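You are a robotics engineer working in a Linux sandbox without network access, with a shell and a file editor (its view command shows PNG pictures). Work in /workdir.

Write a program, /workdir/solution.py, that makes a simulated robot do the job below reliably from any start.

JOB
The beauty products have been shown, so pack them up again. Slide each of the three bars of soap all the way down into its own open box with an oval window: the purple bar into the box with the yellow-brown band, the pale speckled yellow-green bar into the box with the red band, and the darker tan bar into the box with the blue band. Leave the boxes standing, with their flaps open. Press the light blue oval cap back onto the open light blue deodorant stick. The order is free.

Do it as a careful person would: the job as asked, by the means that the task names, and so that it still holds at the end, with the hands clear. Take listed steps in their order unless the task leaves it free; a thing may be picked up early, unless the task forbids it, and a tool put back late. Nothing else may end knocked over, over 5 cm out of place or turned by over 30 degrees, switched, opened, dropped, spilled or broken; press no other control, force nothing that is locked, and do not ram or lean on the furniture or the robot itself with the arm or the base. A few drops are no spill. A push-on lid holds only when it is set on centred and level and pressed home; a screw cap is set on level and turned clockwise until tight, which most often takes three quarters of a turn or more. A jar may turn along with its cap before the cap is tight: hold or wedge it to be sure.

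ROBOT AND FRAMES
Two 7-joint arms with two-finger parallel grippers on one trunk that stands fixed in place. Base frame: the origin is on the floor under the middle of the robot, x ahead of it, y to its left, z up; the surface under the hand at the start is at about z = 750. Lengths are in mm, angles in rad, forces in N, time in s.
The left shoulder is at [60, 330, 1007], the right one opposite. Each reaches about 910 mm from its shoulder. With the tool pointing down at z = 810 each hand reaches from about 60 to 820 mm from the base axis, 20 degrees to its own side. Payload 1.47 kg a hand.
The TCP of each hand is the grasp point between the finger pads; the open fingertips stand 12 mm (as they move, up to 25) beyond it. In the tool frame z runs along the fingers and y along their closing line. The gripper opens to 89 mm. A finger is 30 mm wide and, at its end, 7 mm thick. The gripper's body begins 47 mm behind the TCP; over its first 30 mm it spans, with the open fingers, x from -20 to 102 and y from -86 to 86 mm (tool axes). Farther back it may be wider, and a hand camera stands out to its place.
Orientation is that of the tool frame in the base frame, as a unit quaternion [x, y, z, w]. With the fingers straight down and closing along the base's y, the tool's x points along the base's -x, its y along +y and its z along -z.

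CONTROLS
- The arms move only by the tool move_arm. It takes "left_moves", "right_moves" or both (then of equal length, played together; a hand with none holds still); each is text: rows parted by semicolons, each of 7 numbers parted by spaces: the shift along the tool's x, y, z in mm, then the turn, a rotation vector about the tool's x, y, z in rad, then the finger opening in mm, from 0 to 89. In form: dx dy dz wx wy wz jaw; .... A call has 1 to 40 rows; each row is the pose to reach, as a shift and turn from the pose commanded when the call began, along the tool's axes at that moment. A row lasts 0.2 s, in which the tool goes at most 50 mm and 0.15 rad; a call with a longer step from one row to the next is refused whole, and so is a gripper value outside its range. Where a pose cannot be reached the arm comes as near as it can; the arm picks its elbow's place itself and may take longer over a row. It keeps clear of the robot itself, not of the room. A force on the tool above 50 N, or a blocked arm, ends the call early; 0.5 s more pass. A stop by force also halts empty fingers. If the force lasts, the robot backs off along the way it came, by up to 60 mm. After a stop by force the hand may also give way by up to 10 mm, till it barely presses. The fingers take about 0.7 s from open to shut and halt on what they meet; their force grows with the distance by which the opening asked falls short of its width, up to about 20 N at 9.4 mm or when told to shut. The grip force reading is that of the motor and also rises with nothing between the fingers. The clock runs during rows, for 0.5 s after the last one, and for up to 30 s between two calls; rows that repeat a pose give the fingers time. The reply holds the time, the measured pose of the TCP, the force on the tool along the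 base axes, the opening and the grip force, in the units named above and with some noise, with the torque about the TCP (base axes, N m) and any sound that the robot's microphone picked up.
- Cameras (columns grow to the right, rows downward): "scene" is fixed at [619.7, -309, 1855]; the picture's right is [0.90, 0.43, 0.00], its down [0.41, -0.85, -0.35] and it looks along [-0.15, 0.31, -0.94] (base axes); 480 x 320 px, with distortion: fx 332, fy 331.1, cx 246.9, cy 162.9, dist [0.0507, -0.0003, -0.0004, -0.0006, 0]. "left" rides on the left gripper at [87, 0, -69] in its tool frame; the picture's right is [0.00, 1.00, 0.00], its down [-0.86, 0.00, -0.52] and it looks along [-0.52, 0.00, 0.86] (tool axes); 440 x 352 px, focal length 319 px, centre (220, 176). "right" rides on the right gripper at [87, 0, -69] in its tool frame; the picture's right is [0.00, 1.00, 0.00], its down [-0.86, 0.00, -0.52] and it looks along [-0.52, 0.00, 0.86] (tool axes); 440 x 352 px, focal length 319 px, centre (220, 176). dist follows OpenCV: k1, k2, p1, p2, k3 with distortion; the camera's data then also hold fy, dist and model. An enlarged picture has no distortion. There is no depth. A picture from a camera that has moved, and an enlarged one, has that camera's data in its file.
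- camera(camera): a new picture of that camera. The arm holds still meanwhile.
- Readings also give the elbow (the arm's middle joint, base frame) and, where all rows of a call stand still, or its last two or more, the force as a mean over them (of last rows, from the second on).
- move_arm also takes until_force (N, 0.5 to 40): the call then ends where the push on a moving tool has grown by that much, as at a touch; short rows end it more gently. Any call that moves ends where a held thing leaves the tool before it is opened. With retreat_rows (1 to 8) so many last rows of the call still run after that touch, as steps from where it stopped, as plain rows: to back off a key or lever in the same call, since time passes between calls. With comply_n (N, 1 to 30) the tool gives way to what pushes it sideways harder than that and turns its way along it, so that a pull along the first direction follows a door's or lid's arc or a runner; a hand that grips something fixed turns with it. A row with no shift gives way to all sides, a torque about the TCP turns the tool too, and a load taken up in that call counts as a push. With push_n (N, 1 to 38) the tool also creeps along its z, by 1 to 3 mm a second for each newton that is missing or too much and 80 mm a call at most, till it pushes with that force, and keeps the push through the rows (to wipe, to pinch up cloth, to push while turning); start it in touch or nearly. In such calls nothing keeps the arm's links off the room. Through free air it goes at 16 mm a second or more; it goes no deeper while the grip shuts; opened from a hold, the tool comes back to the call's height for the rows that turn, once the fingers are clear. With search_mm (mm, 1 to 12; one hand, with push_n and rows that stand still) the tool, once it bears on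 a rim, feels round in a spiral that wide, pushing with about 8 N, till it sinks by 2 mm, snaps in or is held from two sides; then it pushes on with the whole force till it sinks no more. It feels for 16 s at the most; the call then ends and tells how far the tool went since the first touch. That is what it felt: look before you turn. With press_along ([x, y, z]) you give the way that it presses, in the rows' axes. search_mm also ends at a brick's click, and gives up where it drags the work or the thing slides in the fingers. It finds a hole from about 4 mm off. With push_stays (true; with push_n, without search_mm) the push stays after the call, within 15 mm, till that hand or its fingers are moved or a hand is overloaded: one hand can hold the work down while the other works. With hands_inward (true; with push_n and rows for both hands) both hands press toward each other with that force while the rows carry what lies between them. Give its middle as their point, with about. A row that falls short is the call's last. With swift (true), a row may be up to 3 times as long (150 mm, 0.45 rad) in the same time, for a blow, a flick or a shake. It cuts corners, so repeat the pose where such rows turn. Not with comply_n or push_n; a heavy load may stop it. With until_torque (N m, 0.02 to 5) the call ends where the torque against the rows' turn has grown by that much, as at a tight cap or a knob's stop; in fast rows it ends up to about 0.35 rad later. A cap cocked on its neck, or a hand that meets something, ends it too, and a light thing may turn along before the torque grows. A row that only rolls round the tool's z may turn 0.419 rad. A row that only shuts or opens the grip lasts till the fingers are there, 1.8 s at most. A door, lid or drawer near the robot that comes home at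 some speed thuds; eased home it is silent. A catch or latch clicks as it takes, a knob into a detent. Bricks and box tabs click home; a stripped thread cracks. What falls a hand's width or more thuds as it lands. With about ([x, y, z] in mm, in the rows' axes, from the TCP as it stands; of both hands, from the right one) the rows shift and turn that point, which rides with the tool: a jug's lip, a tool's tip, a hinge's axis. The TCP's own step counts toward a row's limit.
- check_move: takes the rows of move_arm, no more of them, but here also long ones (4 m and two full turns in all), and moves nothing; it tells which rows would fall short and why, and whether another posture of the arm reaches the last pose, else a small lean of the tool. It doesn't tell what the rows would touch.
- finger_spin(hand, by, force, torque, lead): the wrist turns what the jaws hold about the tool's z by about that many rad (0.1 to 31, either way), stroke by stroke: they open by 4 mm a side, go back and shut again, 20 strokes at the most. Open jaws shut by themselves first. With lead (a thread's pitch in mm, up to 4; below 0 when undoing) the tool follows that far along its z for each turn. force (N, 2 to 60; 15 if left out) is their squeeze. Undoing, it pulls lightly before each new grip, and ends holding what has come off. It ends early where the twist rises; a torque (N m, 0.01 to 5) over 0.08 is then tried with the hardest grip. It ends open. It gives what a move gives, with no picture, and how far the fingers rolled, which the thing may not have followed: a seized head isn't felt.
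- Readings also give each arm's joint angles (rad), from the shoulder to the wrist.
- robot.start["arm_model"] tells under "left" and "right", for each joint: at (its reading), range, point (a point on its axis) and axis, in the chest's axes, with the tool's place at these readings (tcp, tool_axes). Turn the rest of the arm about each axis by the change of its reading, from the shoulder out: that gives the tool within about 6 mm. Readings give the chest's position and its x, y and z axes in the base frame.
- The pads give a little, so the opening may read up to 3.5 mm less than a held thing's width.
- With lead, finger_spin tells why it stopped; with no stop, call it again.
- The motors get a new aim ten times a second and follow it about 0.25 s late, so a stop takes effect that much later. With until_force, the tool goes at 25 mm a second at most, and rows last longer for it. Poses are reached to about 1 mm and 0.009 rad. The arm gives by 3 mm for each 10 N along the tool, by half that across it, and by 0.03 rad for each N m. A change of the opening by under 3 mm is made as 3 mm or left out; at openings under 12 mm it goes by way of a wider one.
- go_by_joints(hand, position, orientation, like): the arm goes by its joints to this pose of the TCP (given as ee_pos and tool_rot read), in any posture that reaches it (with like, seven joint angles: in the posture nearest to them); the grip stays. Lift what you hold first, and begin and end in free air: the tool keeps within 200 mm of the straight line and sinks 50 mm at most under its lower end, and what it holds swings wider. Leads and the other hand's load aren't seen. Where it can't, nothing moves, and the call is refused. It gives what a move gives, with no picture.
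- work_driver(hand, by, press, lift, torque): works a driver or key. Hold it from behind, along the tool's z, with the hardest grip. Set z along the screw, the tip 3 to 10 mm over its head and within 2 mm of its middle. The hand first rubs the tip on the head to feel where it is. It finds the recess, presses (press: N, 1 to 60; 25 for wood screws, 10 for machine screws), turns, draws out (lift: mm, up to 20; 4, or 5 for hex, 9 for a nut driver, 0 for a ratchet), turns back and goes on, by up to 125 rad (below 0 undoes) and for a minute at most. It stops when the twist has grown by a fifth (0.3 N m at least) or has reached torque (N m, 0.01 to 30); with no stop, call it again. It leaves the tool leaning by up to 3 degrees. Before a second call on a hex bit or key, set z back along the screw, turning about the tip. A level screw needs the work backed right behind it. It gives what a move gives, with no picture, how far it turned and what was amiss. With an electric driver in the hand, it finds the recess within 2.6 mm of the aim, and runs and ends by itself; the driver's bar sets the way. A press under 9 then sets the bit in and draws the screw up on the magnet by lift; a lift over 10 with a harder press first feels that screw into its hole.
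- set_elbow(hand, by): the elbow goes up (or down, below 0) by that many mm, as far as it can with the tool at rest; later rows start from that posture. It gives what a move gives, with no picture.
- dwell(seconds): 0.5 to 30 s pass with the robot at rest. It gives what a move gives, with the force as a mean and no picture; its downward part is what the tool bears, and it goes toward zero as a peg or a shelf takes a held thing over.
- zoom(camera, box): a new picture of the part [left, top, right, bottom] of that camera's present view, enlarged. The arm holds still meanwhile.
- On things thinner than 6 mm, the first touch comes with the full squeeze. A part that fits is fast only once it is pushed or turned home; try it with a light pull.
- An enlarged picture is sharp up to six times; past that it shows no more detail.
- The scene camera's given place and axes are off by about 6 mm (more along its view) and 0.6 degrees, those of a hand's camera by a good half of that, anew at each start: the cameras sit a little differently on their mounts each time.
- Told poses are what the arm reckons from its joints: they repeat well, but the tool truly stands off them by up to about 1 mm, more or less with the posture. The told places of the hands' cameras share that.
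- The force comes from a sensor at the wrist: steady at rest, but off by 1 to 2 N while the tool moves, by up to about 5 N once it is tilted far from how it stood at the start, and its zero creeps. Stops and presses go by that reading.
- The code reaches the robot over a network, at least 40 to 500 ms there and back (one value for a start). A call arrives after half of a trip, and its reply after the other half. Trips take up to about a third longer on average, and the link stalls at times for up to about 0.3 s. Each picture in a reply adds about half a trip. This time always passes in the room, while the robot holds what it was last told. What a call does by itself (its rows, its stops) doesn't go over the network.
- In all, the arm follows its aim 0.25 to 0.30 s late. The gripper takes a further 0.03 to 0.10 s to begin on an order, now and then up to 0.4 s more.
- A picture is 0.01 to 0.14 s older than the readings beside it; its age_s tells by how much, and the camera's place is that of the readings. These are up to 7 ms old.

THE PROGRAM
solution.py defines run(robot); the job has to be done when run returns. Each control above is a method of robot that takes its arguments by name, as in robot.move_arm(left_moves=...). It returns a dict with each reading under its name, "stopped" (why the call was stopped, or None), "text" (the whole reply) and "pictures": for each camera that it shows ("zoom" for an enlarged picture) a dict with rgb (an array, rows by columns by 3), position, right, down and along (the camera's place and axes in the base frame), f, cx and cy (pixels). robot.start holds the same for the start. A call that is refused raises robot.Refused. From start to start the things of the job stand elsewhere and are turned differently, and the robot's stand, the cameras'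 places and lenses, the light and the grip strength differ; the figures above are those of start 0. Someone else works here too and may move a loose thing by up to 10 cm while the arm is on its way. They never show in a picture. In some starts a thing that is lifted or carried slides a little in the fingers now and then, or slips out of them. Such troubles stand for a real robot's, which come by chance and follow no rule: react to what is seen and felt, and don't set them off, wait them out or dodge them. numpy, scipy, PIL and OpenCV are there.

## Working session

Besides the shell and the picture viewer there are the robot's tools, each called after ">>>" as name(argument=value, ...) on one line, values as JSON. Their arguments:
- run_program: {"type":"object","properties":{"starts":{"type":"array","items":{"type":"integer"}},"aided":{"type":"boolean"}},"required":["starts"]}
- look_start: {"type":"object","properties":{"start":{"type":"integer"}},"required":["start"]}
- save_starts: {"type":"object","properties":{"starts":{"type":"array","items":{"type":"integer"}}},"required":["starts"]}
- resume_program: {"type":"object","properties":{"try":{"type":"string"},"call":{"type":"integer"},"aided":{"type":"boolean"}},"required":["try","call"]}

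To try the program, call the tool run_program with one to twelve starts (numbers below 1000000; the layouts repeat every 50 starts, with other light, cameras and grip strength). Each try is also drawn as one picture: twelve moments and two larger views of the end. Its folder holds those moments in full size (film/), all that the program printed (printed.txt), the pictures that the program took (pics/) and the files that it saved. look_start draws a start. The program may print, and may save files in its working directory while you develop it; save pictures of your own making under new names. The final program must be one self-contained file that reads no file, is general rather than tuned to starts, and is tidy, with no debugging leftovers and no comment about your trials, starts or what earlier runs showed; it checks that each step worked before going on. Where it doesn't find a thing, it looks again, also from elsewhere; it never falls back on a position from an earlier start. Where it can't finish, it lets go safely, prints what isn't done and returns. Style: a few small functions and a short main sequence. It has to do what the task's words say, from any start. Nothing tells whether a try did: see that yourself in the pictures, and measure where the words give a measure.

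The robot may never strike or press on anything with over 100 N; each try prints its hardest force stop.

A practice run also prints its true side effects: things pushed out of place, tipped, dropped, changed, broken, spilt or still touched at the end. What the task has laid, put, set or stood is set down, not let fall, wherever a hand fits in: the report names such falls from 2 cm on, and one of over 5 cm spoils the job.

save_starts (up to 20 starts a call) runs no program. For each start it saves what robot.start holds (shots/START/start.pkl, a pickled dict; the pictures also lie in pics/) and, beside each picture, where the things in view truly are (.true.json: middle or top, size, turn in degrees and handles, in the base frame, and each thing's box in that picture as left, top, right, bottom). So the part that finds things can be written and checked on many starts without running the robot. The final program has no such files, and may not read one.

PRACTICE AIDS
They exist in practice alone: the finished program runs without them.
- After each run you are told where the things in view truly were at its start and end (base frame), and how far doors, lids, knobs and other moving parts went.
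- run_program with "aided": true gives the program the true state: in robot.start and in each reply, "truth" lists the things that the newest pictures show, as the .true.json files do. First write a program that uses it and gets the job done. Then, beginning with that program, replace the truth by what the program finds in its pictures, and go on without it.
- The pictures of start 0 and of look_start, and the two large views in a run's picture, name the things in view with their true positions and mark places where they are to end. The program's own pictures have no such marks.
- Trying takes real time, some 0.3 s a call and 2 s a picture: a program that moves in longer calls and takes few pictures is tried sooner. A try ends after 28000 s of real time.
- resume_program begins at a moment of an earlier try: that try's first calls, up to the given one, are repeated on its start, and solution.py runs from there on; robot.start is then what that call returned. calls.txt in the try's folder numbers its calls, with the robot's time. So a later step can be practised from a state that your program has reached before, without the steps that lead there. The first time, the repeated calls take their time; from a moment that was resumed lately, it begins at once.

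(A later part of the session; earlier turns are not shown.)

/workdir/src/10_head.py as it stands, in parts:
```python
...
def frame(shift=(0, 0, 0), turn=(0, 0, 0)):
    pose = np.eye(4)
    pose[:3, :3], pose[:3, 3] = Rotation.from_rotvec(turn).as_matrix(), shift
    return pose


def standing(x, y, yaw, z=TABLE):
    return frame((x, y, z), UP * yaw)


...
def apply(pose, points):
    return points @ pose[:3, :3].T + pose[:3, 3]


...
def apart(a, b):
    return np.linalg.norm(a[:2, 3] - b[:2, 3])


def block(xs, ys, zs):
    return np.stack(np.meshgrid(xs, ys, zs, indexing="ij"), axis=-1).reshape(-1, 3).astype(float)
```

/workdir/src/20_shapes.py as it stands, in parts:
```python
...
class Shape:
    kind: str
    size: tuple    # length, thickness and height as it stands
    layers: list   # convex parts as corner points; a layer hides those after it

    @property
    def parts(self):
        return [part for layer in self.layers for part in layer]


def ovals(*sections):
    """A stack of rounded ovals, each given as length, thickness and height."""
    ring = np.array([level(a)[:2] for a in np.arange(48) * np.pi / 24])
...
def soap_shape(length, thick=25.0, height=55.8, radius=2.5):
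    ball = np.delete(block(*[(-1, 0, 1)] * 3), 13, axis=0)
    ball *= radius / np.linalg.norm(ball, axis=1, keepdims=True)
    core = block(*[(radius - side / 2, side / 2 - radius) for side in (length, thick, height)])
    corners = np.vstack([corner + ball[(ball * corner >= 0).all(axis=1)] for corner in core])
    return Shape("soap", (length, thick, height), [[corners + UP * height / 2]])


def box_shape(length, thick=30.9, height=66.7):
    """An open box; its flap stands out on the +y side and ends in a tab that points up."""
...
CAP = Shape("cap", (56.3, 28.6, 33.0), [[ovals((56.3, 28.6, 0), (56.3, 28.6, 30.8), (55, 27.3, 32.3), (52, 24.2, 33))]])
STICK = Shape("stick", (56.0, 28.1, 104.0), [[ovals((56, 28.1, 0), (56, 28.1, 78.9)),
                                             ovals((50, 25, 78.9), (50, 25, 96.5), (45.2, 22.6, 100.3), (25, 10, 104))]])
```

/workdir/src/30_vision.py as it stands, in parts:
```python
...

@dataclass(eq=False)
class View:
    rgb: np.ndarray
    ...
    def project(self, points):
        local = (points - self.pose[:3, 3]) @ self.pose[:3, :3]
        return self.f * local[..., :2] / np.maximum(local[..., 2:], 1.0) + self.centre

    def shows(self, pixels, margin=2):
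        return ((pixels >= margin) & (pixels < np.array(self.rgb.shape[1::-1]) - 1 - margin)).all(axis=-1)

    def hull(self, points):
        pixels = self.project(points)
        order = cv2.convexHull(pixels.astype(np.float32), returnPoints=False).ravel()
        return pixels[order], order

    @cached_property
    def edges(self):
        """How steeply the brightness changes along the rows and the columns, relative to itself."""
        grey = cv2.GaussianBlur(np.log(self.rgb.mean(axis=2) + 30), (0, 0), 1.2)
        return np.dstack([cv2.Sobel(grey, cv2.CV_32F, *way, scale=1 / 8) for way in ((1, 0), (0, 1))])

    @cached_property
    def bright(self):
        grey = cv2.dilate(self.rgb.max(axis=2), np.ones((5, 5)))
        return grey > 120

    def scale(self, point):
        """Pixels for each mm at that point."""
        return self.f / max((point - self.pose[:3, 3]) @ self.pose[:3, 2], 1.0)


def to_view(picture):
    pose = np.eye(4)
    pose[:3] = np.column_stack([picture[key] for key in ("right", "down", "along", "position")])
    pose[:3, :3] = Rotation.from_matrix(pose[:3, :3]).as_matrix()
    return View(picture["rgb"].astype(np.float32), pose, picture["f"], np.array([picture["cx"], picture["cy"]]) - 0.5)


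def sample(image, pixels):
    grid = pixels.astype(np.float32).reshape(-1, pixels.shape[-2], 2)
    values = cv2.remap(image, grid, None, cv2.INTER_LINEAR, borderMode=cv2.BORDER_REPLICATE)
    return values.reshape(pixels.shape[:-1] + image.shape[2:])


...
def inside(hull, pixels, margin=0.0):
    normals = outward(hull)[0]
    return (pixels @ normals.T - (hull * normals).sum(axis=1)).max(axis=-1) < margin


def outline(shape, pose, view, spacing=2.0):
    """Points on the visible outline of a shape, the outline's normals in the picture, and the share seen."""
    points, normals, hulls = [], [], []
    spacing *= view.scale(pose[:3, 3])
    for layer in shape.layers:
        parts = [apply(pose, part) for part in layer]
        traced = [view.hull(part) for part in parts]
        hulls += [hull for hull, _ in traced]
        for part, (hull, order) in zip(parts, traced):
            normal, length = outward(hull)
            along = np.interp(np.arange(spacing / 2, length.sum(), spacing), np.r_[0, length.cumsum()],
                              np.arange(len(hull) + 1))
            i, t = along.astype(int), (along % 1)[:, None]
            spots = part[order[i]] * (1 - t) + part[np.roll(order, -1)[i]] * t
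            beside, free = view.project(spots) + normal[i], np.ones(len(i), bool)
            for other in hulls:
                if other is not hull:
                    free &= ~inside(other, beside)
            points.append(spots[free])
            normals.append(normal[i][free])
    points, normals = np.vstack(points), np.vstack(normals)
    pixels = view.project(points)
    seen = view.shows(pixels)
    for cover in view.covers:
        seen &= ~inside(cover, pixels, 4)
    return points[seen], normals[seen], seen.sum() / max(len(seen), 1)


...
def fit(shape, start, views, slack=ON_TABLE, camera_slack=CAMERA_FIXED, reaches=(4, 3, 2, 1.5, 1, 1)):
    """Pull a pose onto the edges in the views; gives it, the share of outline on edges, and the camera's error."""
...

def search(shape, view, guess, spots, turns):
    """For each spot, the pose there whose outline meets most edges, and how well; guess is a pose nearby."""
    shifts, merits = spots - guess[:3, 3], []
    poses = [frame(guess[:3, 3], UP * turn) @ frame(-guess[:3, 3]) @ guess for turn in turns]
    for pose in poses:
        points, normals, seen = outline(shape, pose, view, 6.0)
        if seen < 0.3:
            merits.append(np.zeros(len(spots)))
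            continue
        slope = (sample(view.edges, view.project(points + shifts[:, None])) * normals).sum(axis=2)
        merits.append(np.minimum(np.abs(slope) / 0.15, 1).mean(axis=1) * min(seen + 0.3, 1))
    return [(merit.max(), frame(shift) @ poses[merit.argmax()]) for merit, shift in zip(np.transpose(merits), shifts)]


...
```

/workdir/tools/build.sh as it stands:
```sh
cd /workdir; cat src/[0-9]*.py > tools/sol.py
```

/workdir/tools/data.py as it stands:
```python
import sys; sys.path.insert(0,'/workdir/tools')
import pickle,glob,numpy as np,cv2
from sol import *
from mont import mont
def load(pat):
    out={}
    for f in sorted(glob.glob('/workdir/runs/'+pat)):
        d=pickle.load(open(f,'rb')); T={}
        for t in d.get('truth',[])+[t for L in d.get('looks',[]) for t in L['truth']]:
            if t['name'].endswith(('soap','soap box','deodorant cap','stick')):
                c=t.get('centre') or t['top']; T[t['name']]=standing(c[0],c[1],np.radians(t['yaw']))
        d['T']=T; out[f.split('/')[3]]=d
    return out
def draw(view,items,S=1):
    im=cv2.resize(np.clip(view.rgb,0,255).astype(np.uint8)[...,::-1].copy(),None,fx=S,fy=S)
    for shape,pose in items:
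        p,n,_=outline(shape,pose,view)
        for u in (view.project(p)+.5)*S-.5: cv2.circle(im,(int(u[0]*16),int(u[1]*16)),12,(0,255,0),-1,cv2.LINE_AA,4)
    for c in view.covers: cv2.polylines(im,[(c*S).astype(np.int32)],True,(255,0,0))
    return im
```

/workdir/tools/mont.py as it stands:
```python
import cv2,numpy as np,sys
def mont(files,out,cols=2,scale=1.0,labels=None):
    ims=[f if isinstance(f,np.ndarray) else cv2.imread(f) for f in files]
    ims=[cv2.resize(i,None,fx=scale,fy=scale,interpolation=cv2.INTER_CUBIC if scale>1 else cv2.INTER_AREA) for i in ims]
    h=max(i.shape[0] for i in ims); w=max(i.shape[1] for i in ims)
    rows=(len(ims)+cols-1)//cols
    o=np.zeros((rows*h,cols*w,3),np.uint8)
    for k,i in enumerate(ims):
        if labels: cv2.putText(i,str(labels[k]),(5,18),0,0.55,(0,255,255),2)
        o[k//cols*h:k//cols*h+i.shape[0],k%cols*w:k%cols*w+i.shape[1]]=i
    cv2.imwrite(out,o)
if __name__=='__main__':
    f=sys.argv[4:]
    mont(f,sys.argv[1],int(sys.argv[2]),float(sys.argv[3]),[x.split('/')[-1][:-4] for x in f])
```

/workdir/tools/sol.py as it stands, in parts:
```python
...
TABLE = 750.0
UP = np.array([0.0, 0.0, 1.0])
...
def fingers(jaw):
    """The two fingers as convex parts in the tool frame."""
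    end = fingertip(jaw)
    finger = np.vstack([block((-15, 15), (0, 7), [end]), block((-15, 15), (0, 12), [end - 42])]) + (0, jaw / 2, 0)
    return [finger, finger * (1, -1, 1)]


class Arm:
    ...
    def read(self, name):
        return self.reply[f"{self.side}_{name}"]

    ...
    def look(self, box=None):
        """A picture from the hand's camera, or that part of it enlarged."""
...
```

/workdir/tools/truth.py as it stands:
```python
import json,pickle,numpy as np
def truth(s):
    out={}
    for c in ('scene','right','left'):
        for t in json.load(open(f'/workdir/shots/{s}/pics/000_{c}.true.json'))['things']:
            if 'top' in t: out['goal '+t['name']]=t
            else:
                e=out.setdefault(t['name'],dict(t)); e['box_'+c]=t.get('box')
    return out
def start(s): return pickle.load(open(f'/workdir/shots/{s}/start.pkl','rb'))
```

```bash
cd /workdir
python - <<'E'
s=open('/workdir/src/30_vision.py').read()
i=s.index('def search(')
s=s[:i]+'''def search(shape, view, spots, yaws):
    """For each of some spots close together, the best pose with the shape's top face there, and its merit."""
    middle, merits = spots.mean(axis=0), np.zeros((len(spots), len(yaws)))
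    poses = [frame(middle, UP * yaw) @ frame(-shape.top) for yaw in yaws]
    for i, pose in enumerate(poses):
        points, normals, seen = outline(shape, pose, view, 6.0)
        if seen > 0.3:
            slope = (sample(view.edges, view.project(points + (spots - middle)[:, None])) * normals).sum(axis=2)
            merits[:, i] = np.minimum(np.abs(slope) / 0.15, 1).mean(axis=1) * min(seen + 0.3, 1)
    return [(merits[i].max(), frame(spots[i] - middle) @ poses[merits[i].argmax()])
            for i in np.argsort(-merits.max(axis=1))[:30]]


def candidates(shape, view, count=4):
    """The likeliest poses of a standing shape anywhere in a view: its top is a bright patch by a dark one."""
    spots = GRID + UP * shape.top[2]
    pixels = view.project(spots)
    light = sample(view.rgb.max(axis=2), pixels)
    patch = ndimage.minimum_filter(light, 3) > 1.5 * ndimage.minimum_filter(light, 11) + 40
    spots = spots[patch & view.shows(pixels, 8)]
    cells, found, best = spots[:, 0] // 120 * 100 + spots[:, 1] // 120, [], []
    yaws = np.arange(0, 2 * np.pi if shape.kind == "box" else np.pi, np.pi / 15)
    for cell in np.unique(cells):
        found += search(shape, view, spots[cells == cell], yaws)
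    for _, pose in sorted(found, key=lambda item: -item[0]):
        if len(best) < count and all(apart(pose, other) > 15 for other in best):
            best.append(pose)
    return best


def clutter(views):
    """The height of what stands on the cloth, for each cell of GRID: where no view sees past it."""
    cloths = [view.cloth for view in views]
    def votes(points, masks):
        pixels = [view.project(points) for view in views]
        return sum(view.shows(at) * sample(np.float32(mask), at) for view, mask, at in zip(views, masks, pixels))
    labels = ndimage.label(ndimage.binary_opening(votes(GRID, cloths) > 0.9, iterations=4))[0]
    corners = np.argwhere(labels == np.bincount(labels[labels > 0]).argmax())
    table = GRID[tuple(cv2.convexHull(corners)[:, 0].T)]
    others = []
    for view, cloth in zip(views, cloths):
        ahead = GRID[(ndimage.binary_fill_holes(cv2.fillConvexPoly(np.zeros(GRID.shape[:2], np.uint8), cv2.convexHull(corners)[:, 0, ::-1], 1)))]
        others.append(~cloth)
    heights = np.full(GRID.shape[:2], TABLE)
    for z in range(10, 320, 10):
        solid, clear = votes(GRID + UP * z, others), votes(GRID + UP * z, cloths)
        heights[(solid > (0.5 if z < 130 else 2.5)) & (clear < 0.25 * solid)] = TABLE + z
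    return heights
'''
s=s.replace('''    @cached_property
    def bright(self):
        grey = cv2.dilate(self.rgb.max(axis=2), np.ones((5, 5)))
        return grey > 120
''','''    @cached_property
    def cloth(self):
        """Where the picture shows the dark, colourless table cloth."""
        rgb = cv2.GaussianBlur(self.rgb, (0, 0), 1.5)
        light = rgb.max(axis=2)
        dark = light < np.percentile(light, 30)
        tint = rgb / (light[..., None] + 10)
        tint -= np.median(tint[dark], axis=0)
        return (light < 2 * np.median(light[dark]) + 30) & (np.ptp(tint, axis=2) < 0.15)
''')
s=s.replace('''        return ((pixels >= margin) & (pixels < np.array(self.rgb.shape[1::-1]) - 1 - margin)).all(axis=-1)
''','''        seen = ((pixels >= margin) & (pixels < np.array(self.rgb.shape[1::-1]) - 1 - margin)).all(axis=-1)
        for cover in self.covers:
            seen &= ~inside(cover, pixels, 4)
        return seen
''')
s=s.replace('''    pixels = view.project(points)
    seen = view.shows(pixels)
    for cover in view.covers:
        seen &= ~inside(cover, pixels, 4)
''','''    seen = view.shows(view.project(points))
''')
s=s.replace('''@dataclass(eq=False)
class View''','''CELL = 4.0
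GRID = block(np.arange(120, 1080, CELL), np.arange(-780, 780, CELL), [TABLE]).reshape(240, -1, 3)


@dataclass(eq=False)
class View''')
open('/workdir/src/30_vision.py','w').write(s)
s=open('/workdir/src/20_shapes.py').read()
s=s.replace('''    @property
    def parts''','''    @property
    def top(self):
        """The middle of its bright upper face; that of a box is its flap."""
        return np.array([0, 30.0, 72.0]) if self.kind == "box" else UP * self.size[2]

    @property
    def parts''')
open('/workdir/src/20_shapes.py','w').write(s)
E
sh tools/build.sh; cat > /tmp/d.py <<'E'
import sys,time; sys.path.insert(0,'/workdir/tools')
from data import *
np.set_printoptions(precision=2,suppress=True,linewidth=160)
D=load('01[12]*/sweep.pkl'); ims=[]; cl=[]
for k,d in D.items():
    V=[]
    for v in d['views']:
        w=to_view(v[2]); w.covers=[w.hull(apply(v[1],f))[0] for f in fingers(89)]; V.append(w)
    t=time.time(); H=clutter(V); print('clutter',time.time()-t)
    ims.append(cv2.applyColorMap(np.clip((H-750)*1.3,0,255).astype(np.uint8)[::-1,::-1],cv2.COLORMAP_TURBO))
    if k[-3:] in ('198',): cl+=[(v.rgb[...,::-1]*~v.cloth[...,None]+v.cloth[...,None]*np.array([90,0,0])).astype(np.uint8) for v in V]
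    if k[-3:] not in ('198','170'): continue
    for sh in (box_shape(87),soap_shape(79),CAP,STICK):
        t=time.time(); C=[]
        for v in V:
            for p in candidates(sh,v):
                p,s,_=fit(sh,p,[v],reaches=(5,4,3,2,2)); C.append((s,p))
        t1=time.time()-t
        C.sort(key=lambda c:-c[0]); B=[]
        for s,p in C:
            if len(B)<5 and all(apart(p,q)>15 for _,q in B): B.append((s,p))
        out=[]
        for s,p in B:
            ss=sorted([fit(sh,p,[v],reaches=(5,4,3,2,2))[1] for v in V if outline(sh,p,v)[2]>0.7],reverse=True)
            n=min(d['T'],key=lambda n:apart(p,d['T'][n])); e=apart(p,d['T'][n])
            out.append(f"{(n[:3]+n[-3:]+'%.0f'%e) if e<25 else '%d,%d'%tuple(p[:2,3])}:"+'/'.join('%d'%(100*x) for x in ss))
        print(k[-3:],sh.kind,round(t1),' '.join(out))
mont(ims,'/tmp/h.png',3,1.5); mont(cl,'/tmp/c.png',4,1); mont(['/tmp/c.png','/tmp/h.png'],'view/a.png',1,1)
E
time python /tmp/d.py
```

```text
clutter 13.799340963363647
170 box 13 minbox1:95 582,491:90 oatbox2:88 761,447:89 445,218:43/34
170 soap 2 minoap2:100 lavoap2:98/88 oatoap1:99/77 771,-146:5/3 494,-235:80/59/52
170 cap 2 729,159:97/94 deoick2:74/67/64 lavoap13:70/12 oatoap14:68/59 456,74:61/34/31
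170 stick 2 deoick3:100/94/92 583,88:72/51/34/31/29 727,142:67/67 oatoap6:61/58 oatbox16:66
clutter 13.85812783241272
clutter 15.10239577293396
clutter 14.071289300918579
clutter 14.072319030761719
clutter 14.021728515625
198 box 12 minbox1:97/92/86/80/65 oatbox3:93/79/74/54 lavbox6:85/60/58 677,-241:20/10 minbox16:62/57/55/55/39
198 soap 2 minoap1:100/100/100/98 oatoap4:100/90/83 lavoap2:97/92/87 620,-24:83/56/12/9 minbox6:83/65/56/51/49
198 cap 2 deocap4:100/95/62/52/44 minoap15:74/46/46/40 minoap23:72/44/34/32/15 lavoap23:71/62/16 lavoap13:71/69/44
198 stick 3 deoick3:99/88/70 716,297:73/47 minoap15:71/37/28/16 deocap16:69/27/8 643,-408:63/35
real	2m6.444s
user	1m51.669s
sys	0m14.756s
```

View /workdir/view/a.png

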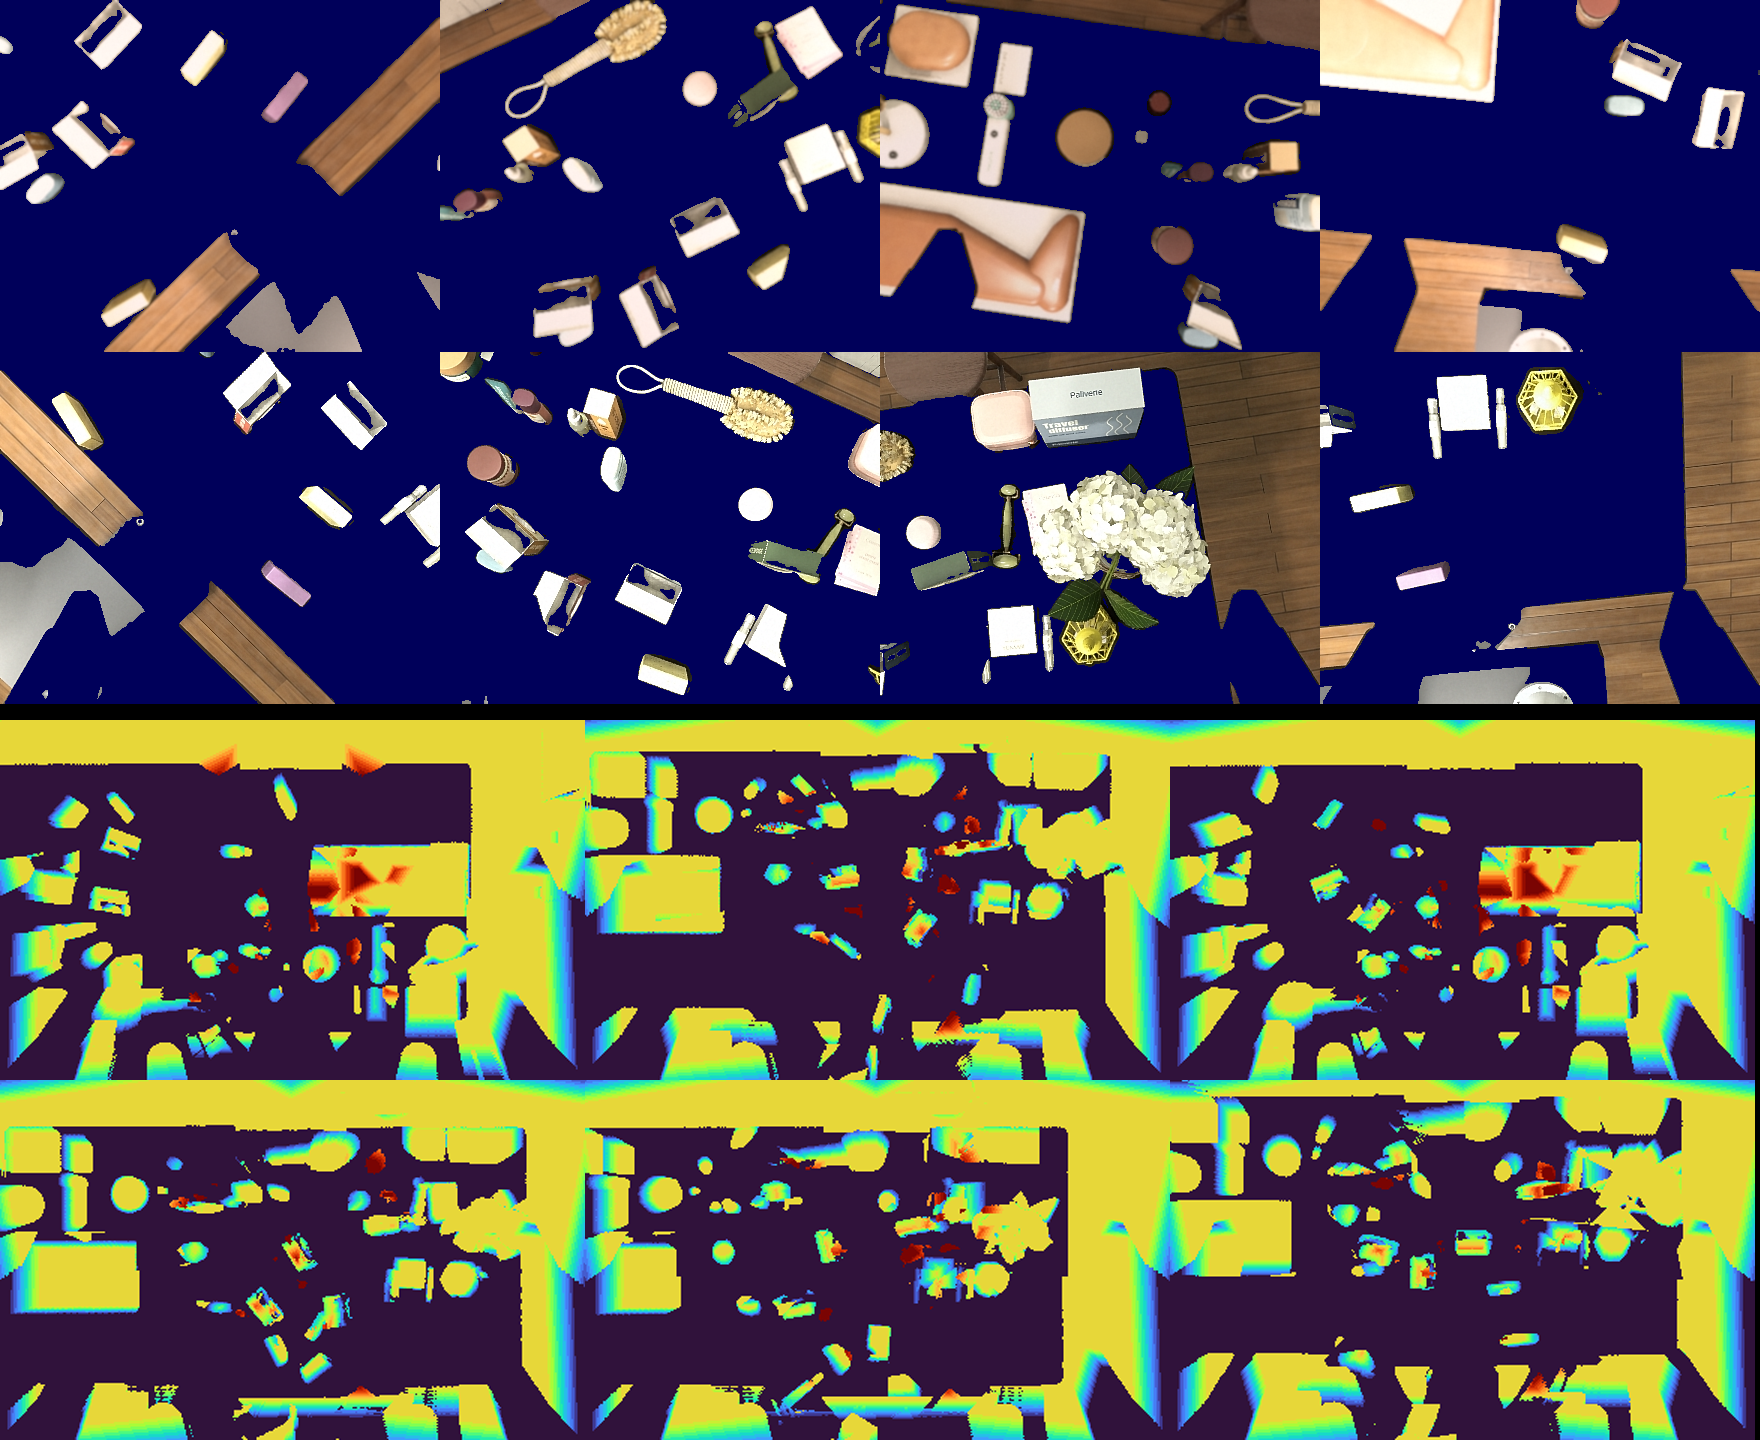

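```bash
cd /workdir && cat > tools/layouts.py <<'E'
import sys; sys.path.insert(0,'/workdir/tools')
from data import *
from truth import truth
NAMES=['lavender soap','mint soap','oatmeal soap','deodorant cap','lavender soap box','mint soap box','oatmeal soap box','deodorant stick']
def shp(n): return CAP if 'cap' in n else STICK if 'stick' in n else box_shape(85.2 if 'mint' in n else 87.7) if 'box' in n else soap_shape(77.8 if 'mint' in n else 80.1)
def layout(s):
    T=truth(s); out={}
    for n in NAMES:
        t=T.get(n) or T.get('goal '+n)
        if t: c=t.get('centre') or t['top']; out[n]=standing(c[0],c[1],np.radians(t['yaw']))
    return out
E
python - <<'E'
import sys; sys.path.insert(0,'/workdir/tools')
from layouts import *
miss=[]
for s in range(50):
    L=layout(s); miss+=[(s,n) for n in NAMES if n not in L]
    for a in NAMES[:4]:
        for b in NAMES:
            if a!=b and a in L and b in L:
                ha=cv2.convexHull(apply(L[a],np.vstack(shp(a).parts))[:,:2].astype(np.float32))[:,0]; hb=cv2.convexHull(apply(L[b],np.vstack(shp(b).parts))[:,:2].astype(np.float32))
                pts=np.vstack([ha*(1-t)+np.roll(ha,1,0)*t for t in np.linspace(0,1,20)])
                d=-max(cv2.pointPolygonTest(hb,(float(p[0]),float(p[1])),True) for p in pts)
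                if d<28: print(s,a,'|',b,round(d))
print(miss)
E
```

```text
1 lavender soap | mint soap box 25
1 oatmeal soap | deodorant cap 24
1 deodorant cap | oatmeal soap 24
2 deodorant cap | oatmeal soap box 27
8 deodorant cap | oatmeal soap box -4
21 deodorant cap | lavender soap box 26
29 lavender soap | mint soap 26
29 mint soap | lavender soap 26
30 lavender soap | deodorant cap 27
30 deodorant cap | lavender soap 27
40 deodorant cap | oatmeal soap box -13
41 lavender soap | lavender soap box -8
48 deodorant cap | lavender soap box 5
49 deodorant cap | oatmeal soap box 22
[(2, 'mint soap box'), (5, 'deodorant cap'), (16, 'deodorant cap'), (20, 'deodorant cap'), (23, 'deodorant cap'), (34, 'deodorant cap'), (35, 'deodorant cap'), (43, 'deodorant cap')]
```

```bash
cd /workdir && python - <<'E'
import sys; sys.path.insert(0,'/workdir/tools')
from layouts import *
ims=[]
for s,a in ((8,3),(40,3),(41,0),(48,3)):
    L=layout(s); c=L[NAMES[a]][:2,3]; im=np.zeros((440,440,3),np.uint8)
    px=lambda p:np.int32(np.c_[220-(p[:,1]-c[1])*1.3,220-(p[:,0]-c[0])*1.3])
    for n in L:
        for k,part in enumerate(shp(n).parts): cv2.polylines(im,[cv2.convexHull(px(apply(L[n],part)))],True,(0,255,255) if 'box' in n and k<2 else (255,255,255))
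    cv2.putText(im,f'{s} {c}',(5,15),0,0.5,(0,255,0)); ims.append(im)
mont(ims,'view/a.png',4,1)
E
```

```text
(no output)
```

View /workdir/view/a.png

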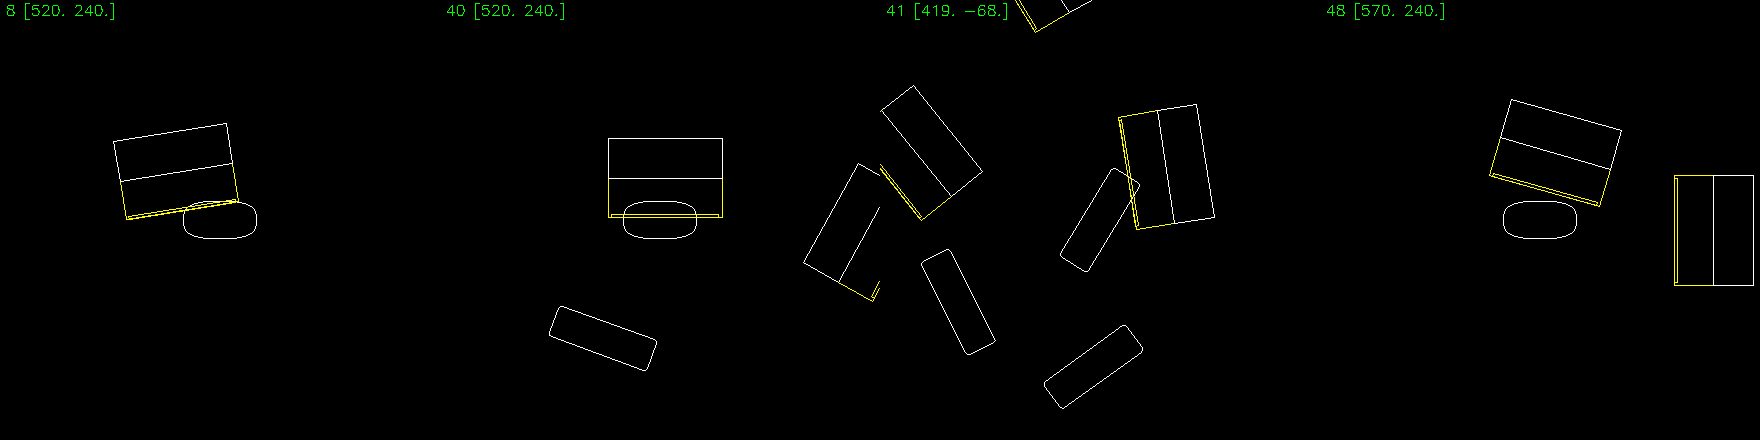

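```bash
cd /workdir && cat > /tmp/e.py <<'E'
import sys,warnings; sys.path.insert(0,'/workdir/tools'); warnings.simplefilter('ignore')
from layouts import *
np.set_printoptions(precision=2,suppress=True,linewidth=170)
Dd=load('008*/survey.pkl'); P,C,O=pickle.load(open('/tmp/opt.pkl','rb'))
rows={}
def col(v,pts,lo=60):
    px=v.project(pts); rgb=sample(v.rgb,px); rgb=rgb[v.shows(px)&(rgb.max(1)<245)&(rgb.max(1)>lo)]+1
    t=np.log(rgb/np.mean(v.rgb[v.cloth>0]+1,axis=0)); t=t[:,[0,2]]-t[:,[1]]
    return '%3d'%len(t)+str(np.median(t,axis=0))
for k,d in Dd.items():
    for L in d['looks']:
        n=L['name']
        if ('108' in k and L['side']=='left') or n not in NAMES or 'deo' in n: continue
        c=C[k,L['side']]; out=[]
        for pic in (L['zoom'],L['view']):
            if not pic: continue
            v=to_view(pic).changed(error=frame(c[:3],c[3:])); sh=shp(n); T=d['T'][n]
            eye=apply(np.linalg.inv(T),v.pose[:3,3])
            if n.endswith('soap'): out.append(col(v,apply(T,block(np.linspace(-35,35,11),np.linspace(-9,9,4),np.linspace(3,54,8)))))
            elif abs(eye[0])>70: out.append('end'+col(v,apply(T,block([np.sign(eye[0])*44],np.linspace(-12,12,9),np.linspace(8,60,15))),20))
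            elif eye[1]<-35: out.append('front'+col(v,apply(T,block(np.linspace(-40,40,40),[-15.4],np.linspace(56,64,4))),20))
        if out: rows.setdefault(n,[]).append(k[-3:]+L['side'][0]+' '+' '.join(out))
for n in rows:
    print(n); print('  ',' | '.join(rows[n]))
E
python /tmp/e.py
```

```text
lavender soap box
   108r end135[ 0.27 -0.56] end135[ 0.24 -0.44] | 108r front158[ 0.18 -0.3 ] | 118r end135[ 0.29 -0.65] end133[ 0.27 -0.61] | 134l end135[ 0.29 -0.68] end105[ 0.26 -0.65] | 141r end135[ 0.26 -0.61] end135[ 0.25 -0.5 ] | 143r front160[ 0.3  -0.65] front160[ 0.19 -0.31] | 143r end135[ 0.23 -0.41] | 148l end135[ 0.26 -0.53] end135[ 0.26 -0.48] | 148l end135[ 0.29 -0.58]
mint soap
   108r 213[-0.   -0.22]  65[ 0.03 -0.35] | 108r  15[ 0.   -0.29] | 118r  56[ 0.05 -0.34] 108[-0.06  0.1 ] | 118r   0[nan nan] | 134l  28[ 0.05 -0.35]  20[ 0.05 -0.33] | 141r 326[ 0.03 -0.35] 205[ 0.04 -0.33] | 141r  14[-0.   -0.28] | 143r 352[ 0.04 -0.41] 352[ 0.04 -0.41] | 143r   0[nan nan] | 148r  51[ 0.01 -0.27]  28[ 0.02 -0.27] | 148r 209[ 0.03 -0.38]
mint soap box
   108r front160[ 0.61 -0.22] front160[ 0.45 -0.19] | 141l end135[ 0.53 -0.15] end135[ 0.5  -0.15] | 141l front159[ 0.44 -0.15] | 143l end134[ 0.5  -0.16] end135[ 0.45 -0.15] | 143l front160[ 0.33 -0.13] | 148l end135[ 0.54 -0.16] end135[ 0.5  -0.15] | 148l front160[ 0.3  -0.13]
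oatmeal soap
   118l 349[ 0.08 -0.33] 320[ 0.08 -0.33] | 118l 262[ 0.09 -0.38] | 134l 339[ 0.08 -0.3 ]   0[nan nan] | 141l 232[ 0.13 -0.44] 352[ 0.13 -0.43] | 141l  56[ 0.12 -0.44] | 143l  55[ 0.15 -0.42]  56[ 0.15 -0.41] | 148l 352[ 0.1  -0.42] 352[ 0.1  -0.43] | 148l 104[ 0.06 -0.31]
oatmeal soap box
   118l end135[-0.13  0.1 ] | 134l end135[-0.27  0.26] end128[-0.24  0.21] | 134l front160[-0.16  0.15] | 141r end135[-0.19  0.18] end135[-0.18  0.15] | 141r front160[-0.11  0.05] | 143l front160[-0.17  0.15] front160[-0.11  0.07] | 143l end135[-0.16  0.13] | 148r end135[-0.21  0.23] end132[-0.19  0.2 ] | 148r front160[-0.1   0.05]
lavender soap
   118r 352[0.19 0.27] 208[0.18 0.27] | 118r 191[0.22 0.24] | 134l  82[0.17 0.23]  44[0.18 0.24] | 134l   0[nan nan] | 141r 352[0.26 0.3 ] 352[0.26 0.3 ] | 141r  89[0.07 0.18] | 143l 349[0.18 0.25] 352[0.19 0.26] | 143l 267[0.27 0.27] | 148r 348[0.2  0.28] 340[0.2  0.28] | 148r 254[0.26 0.23]
```

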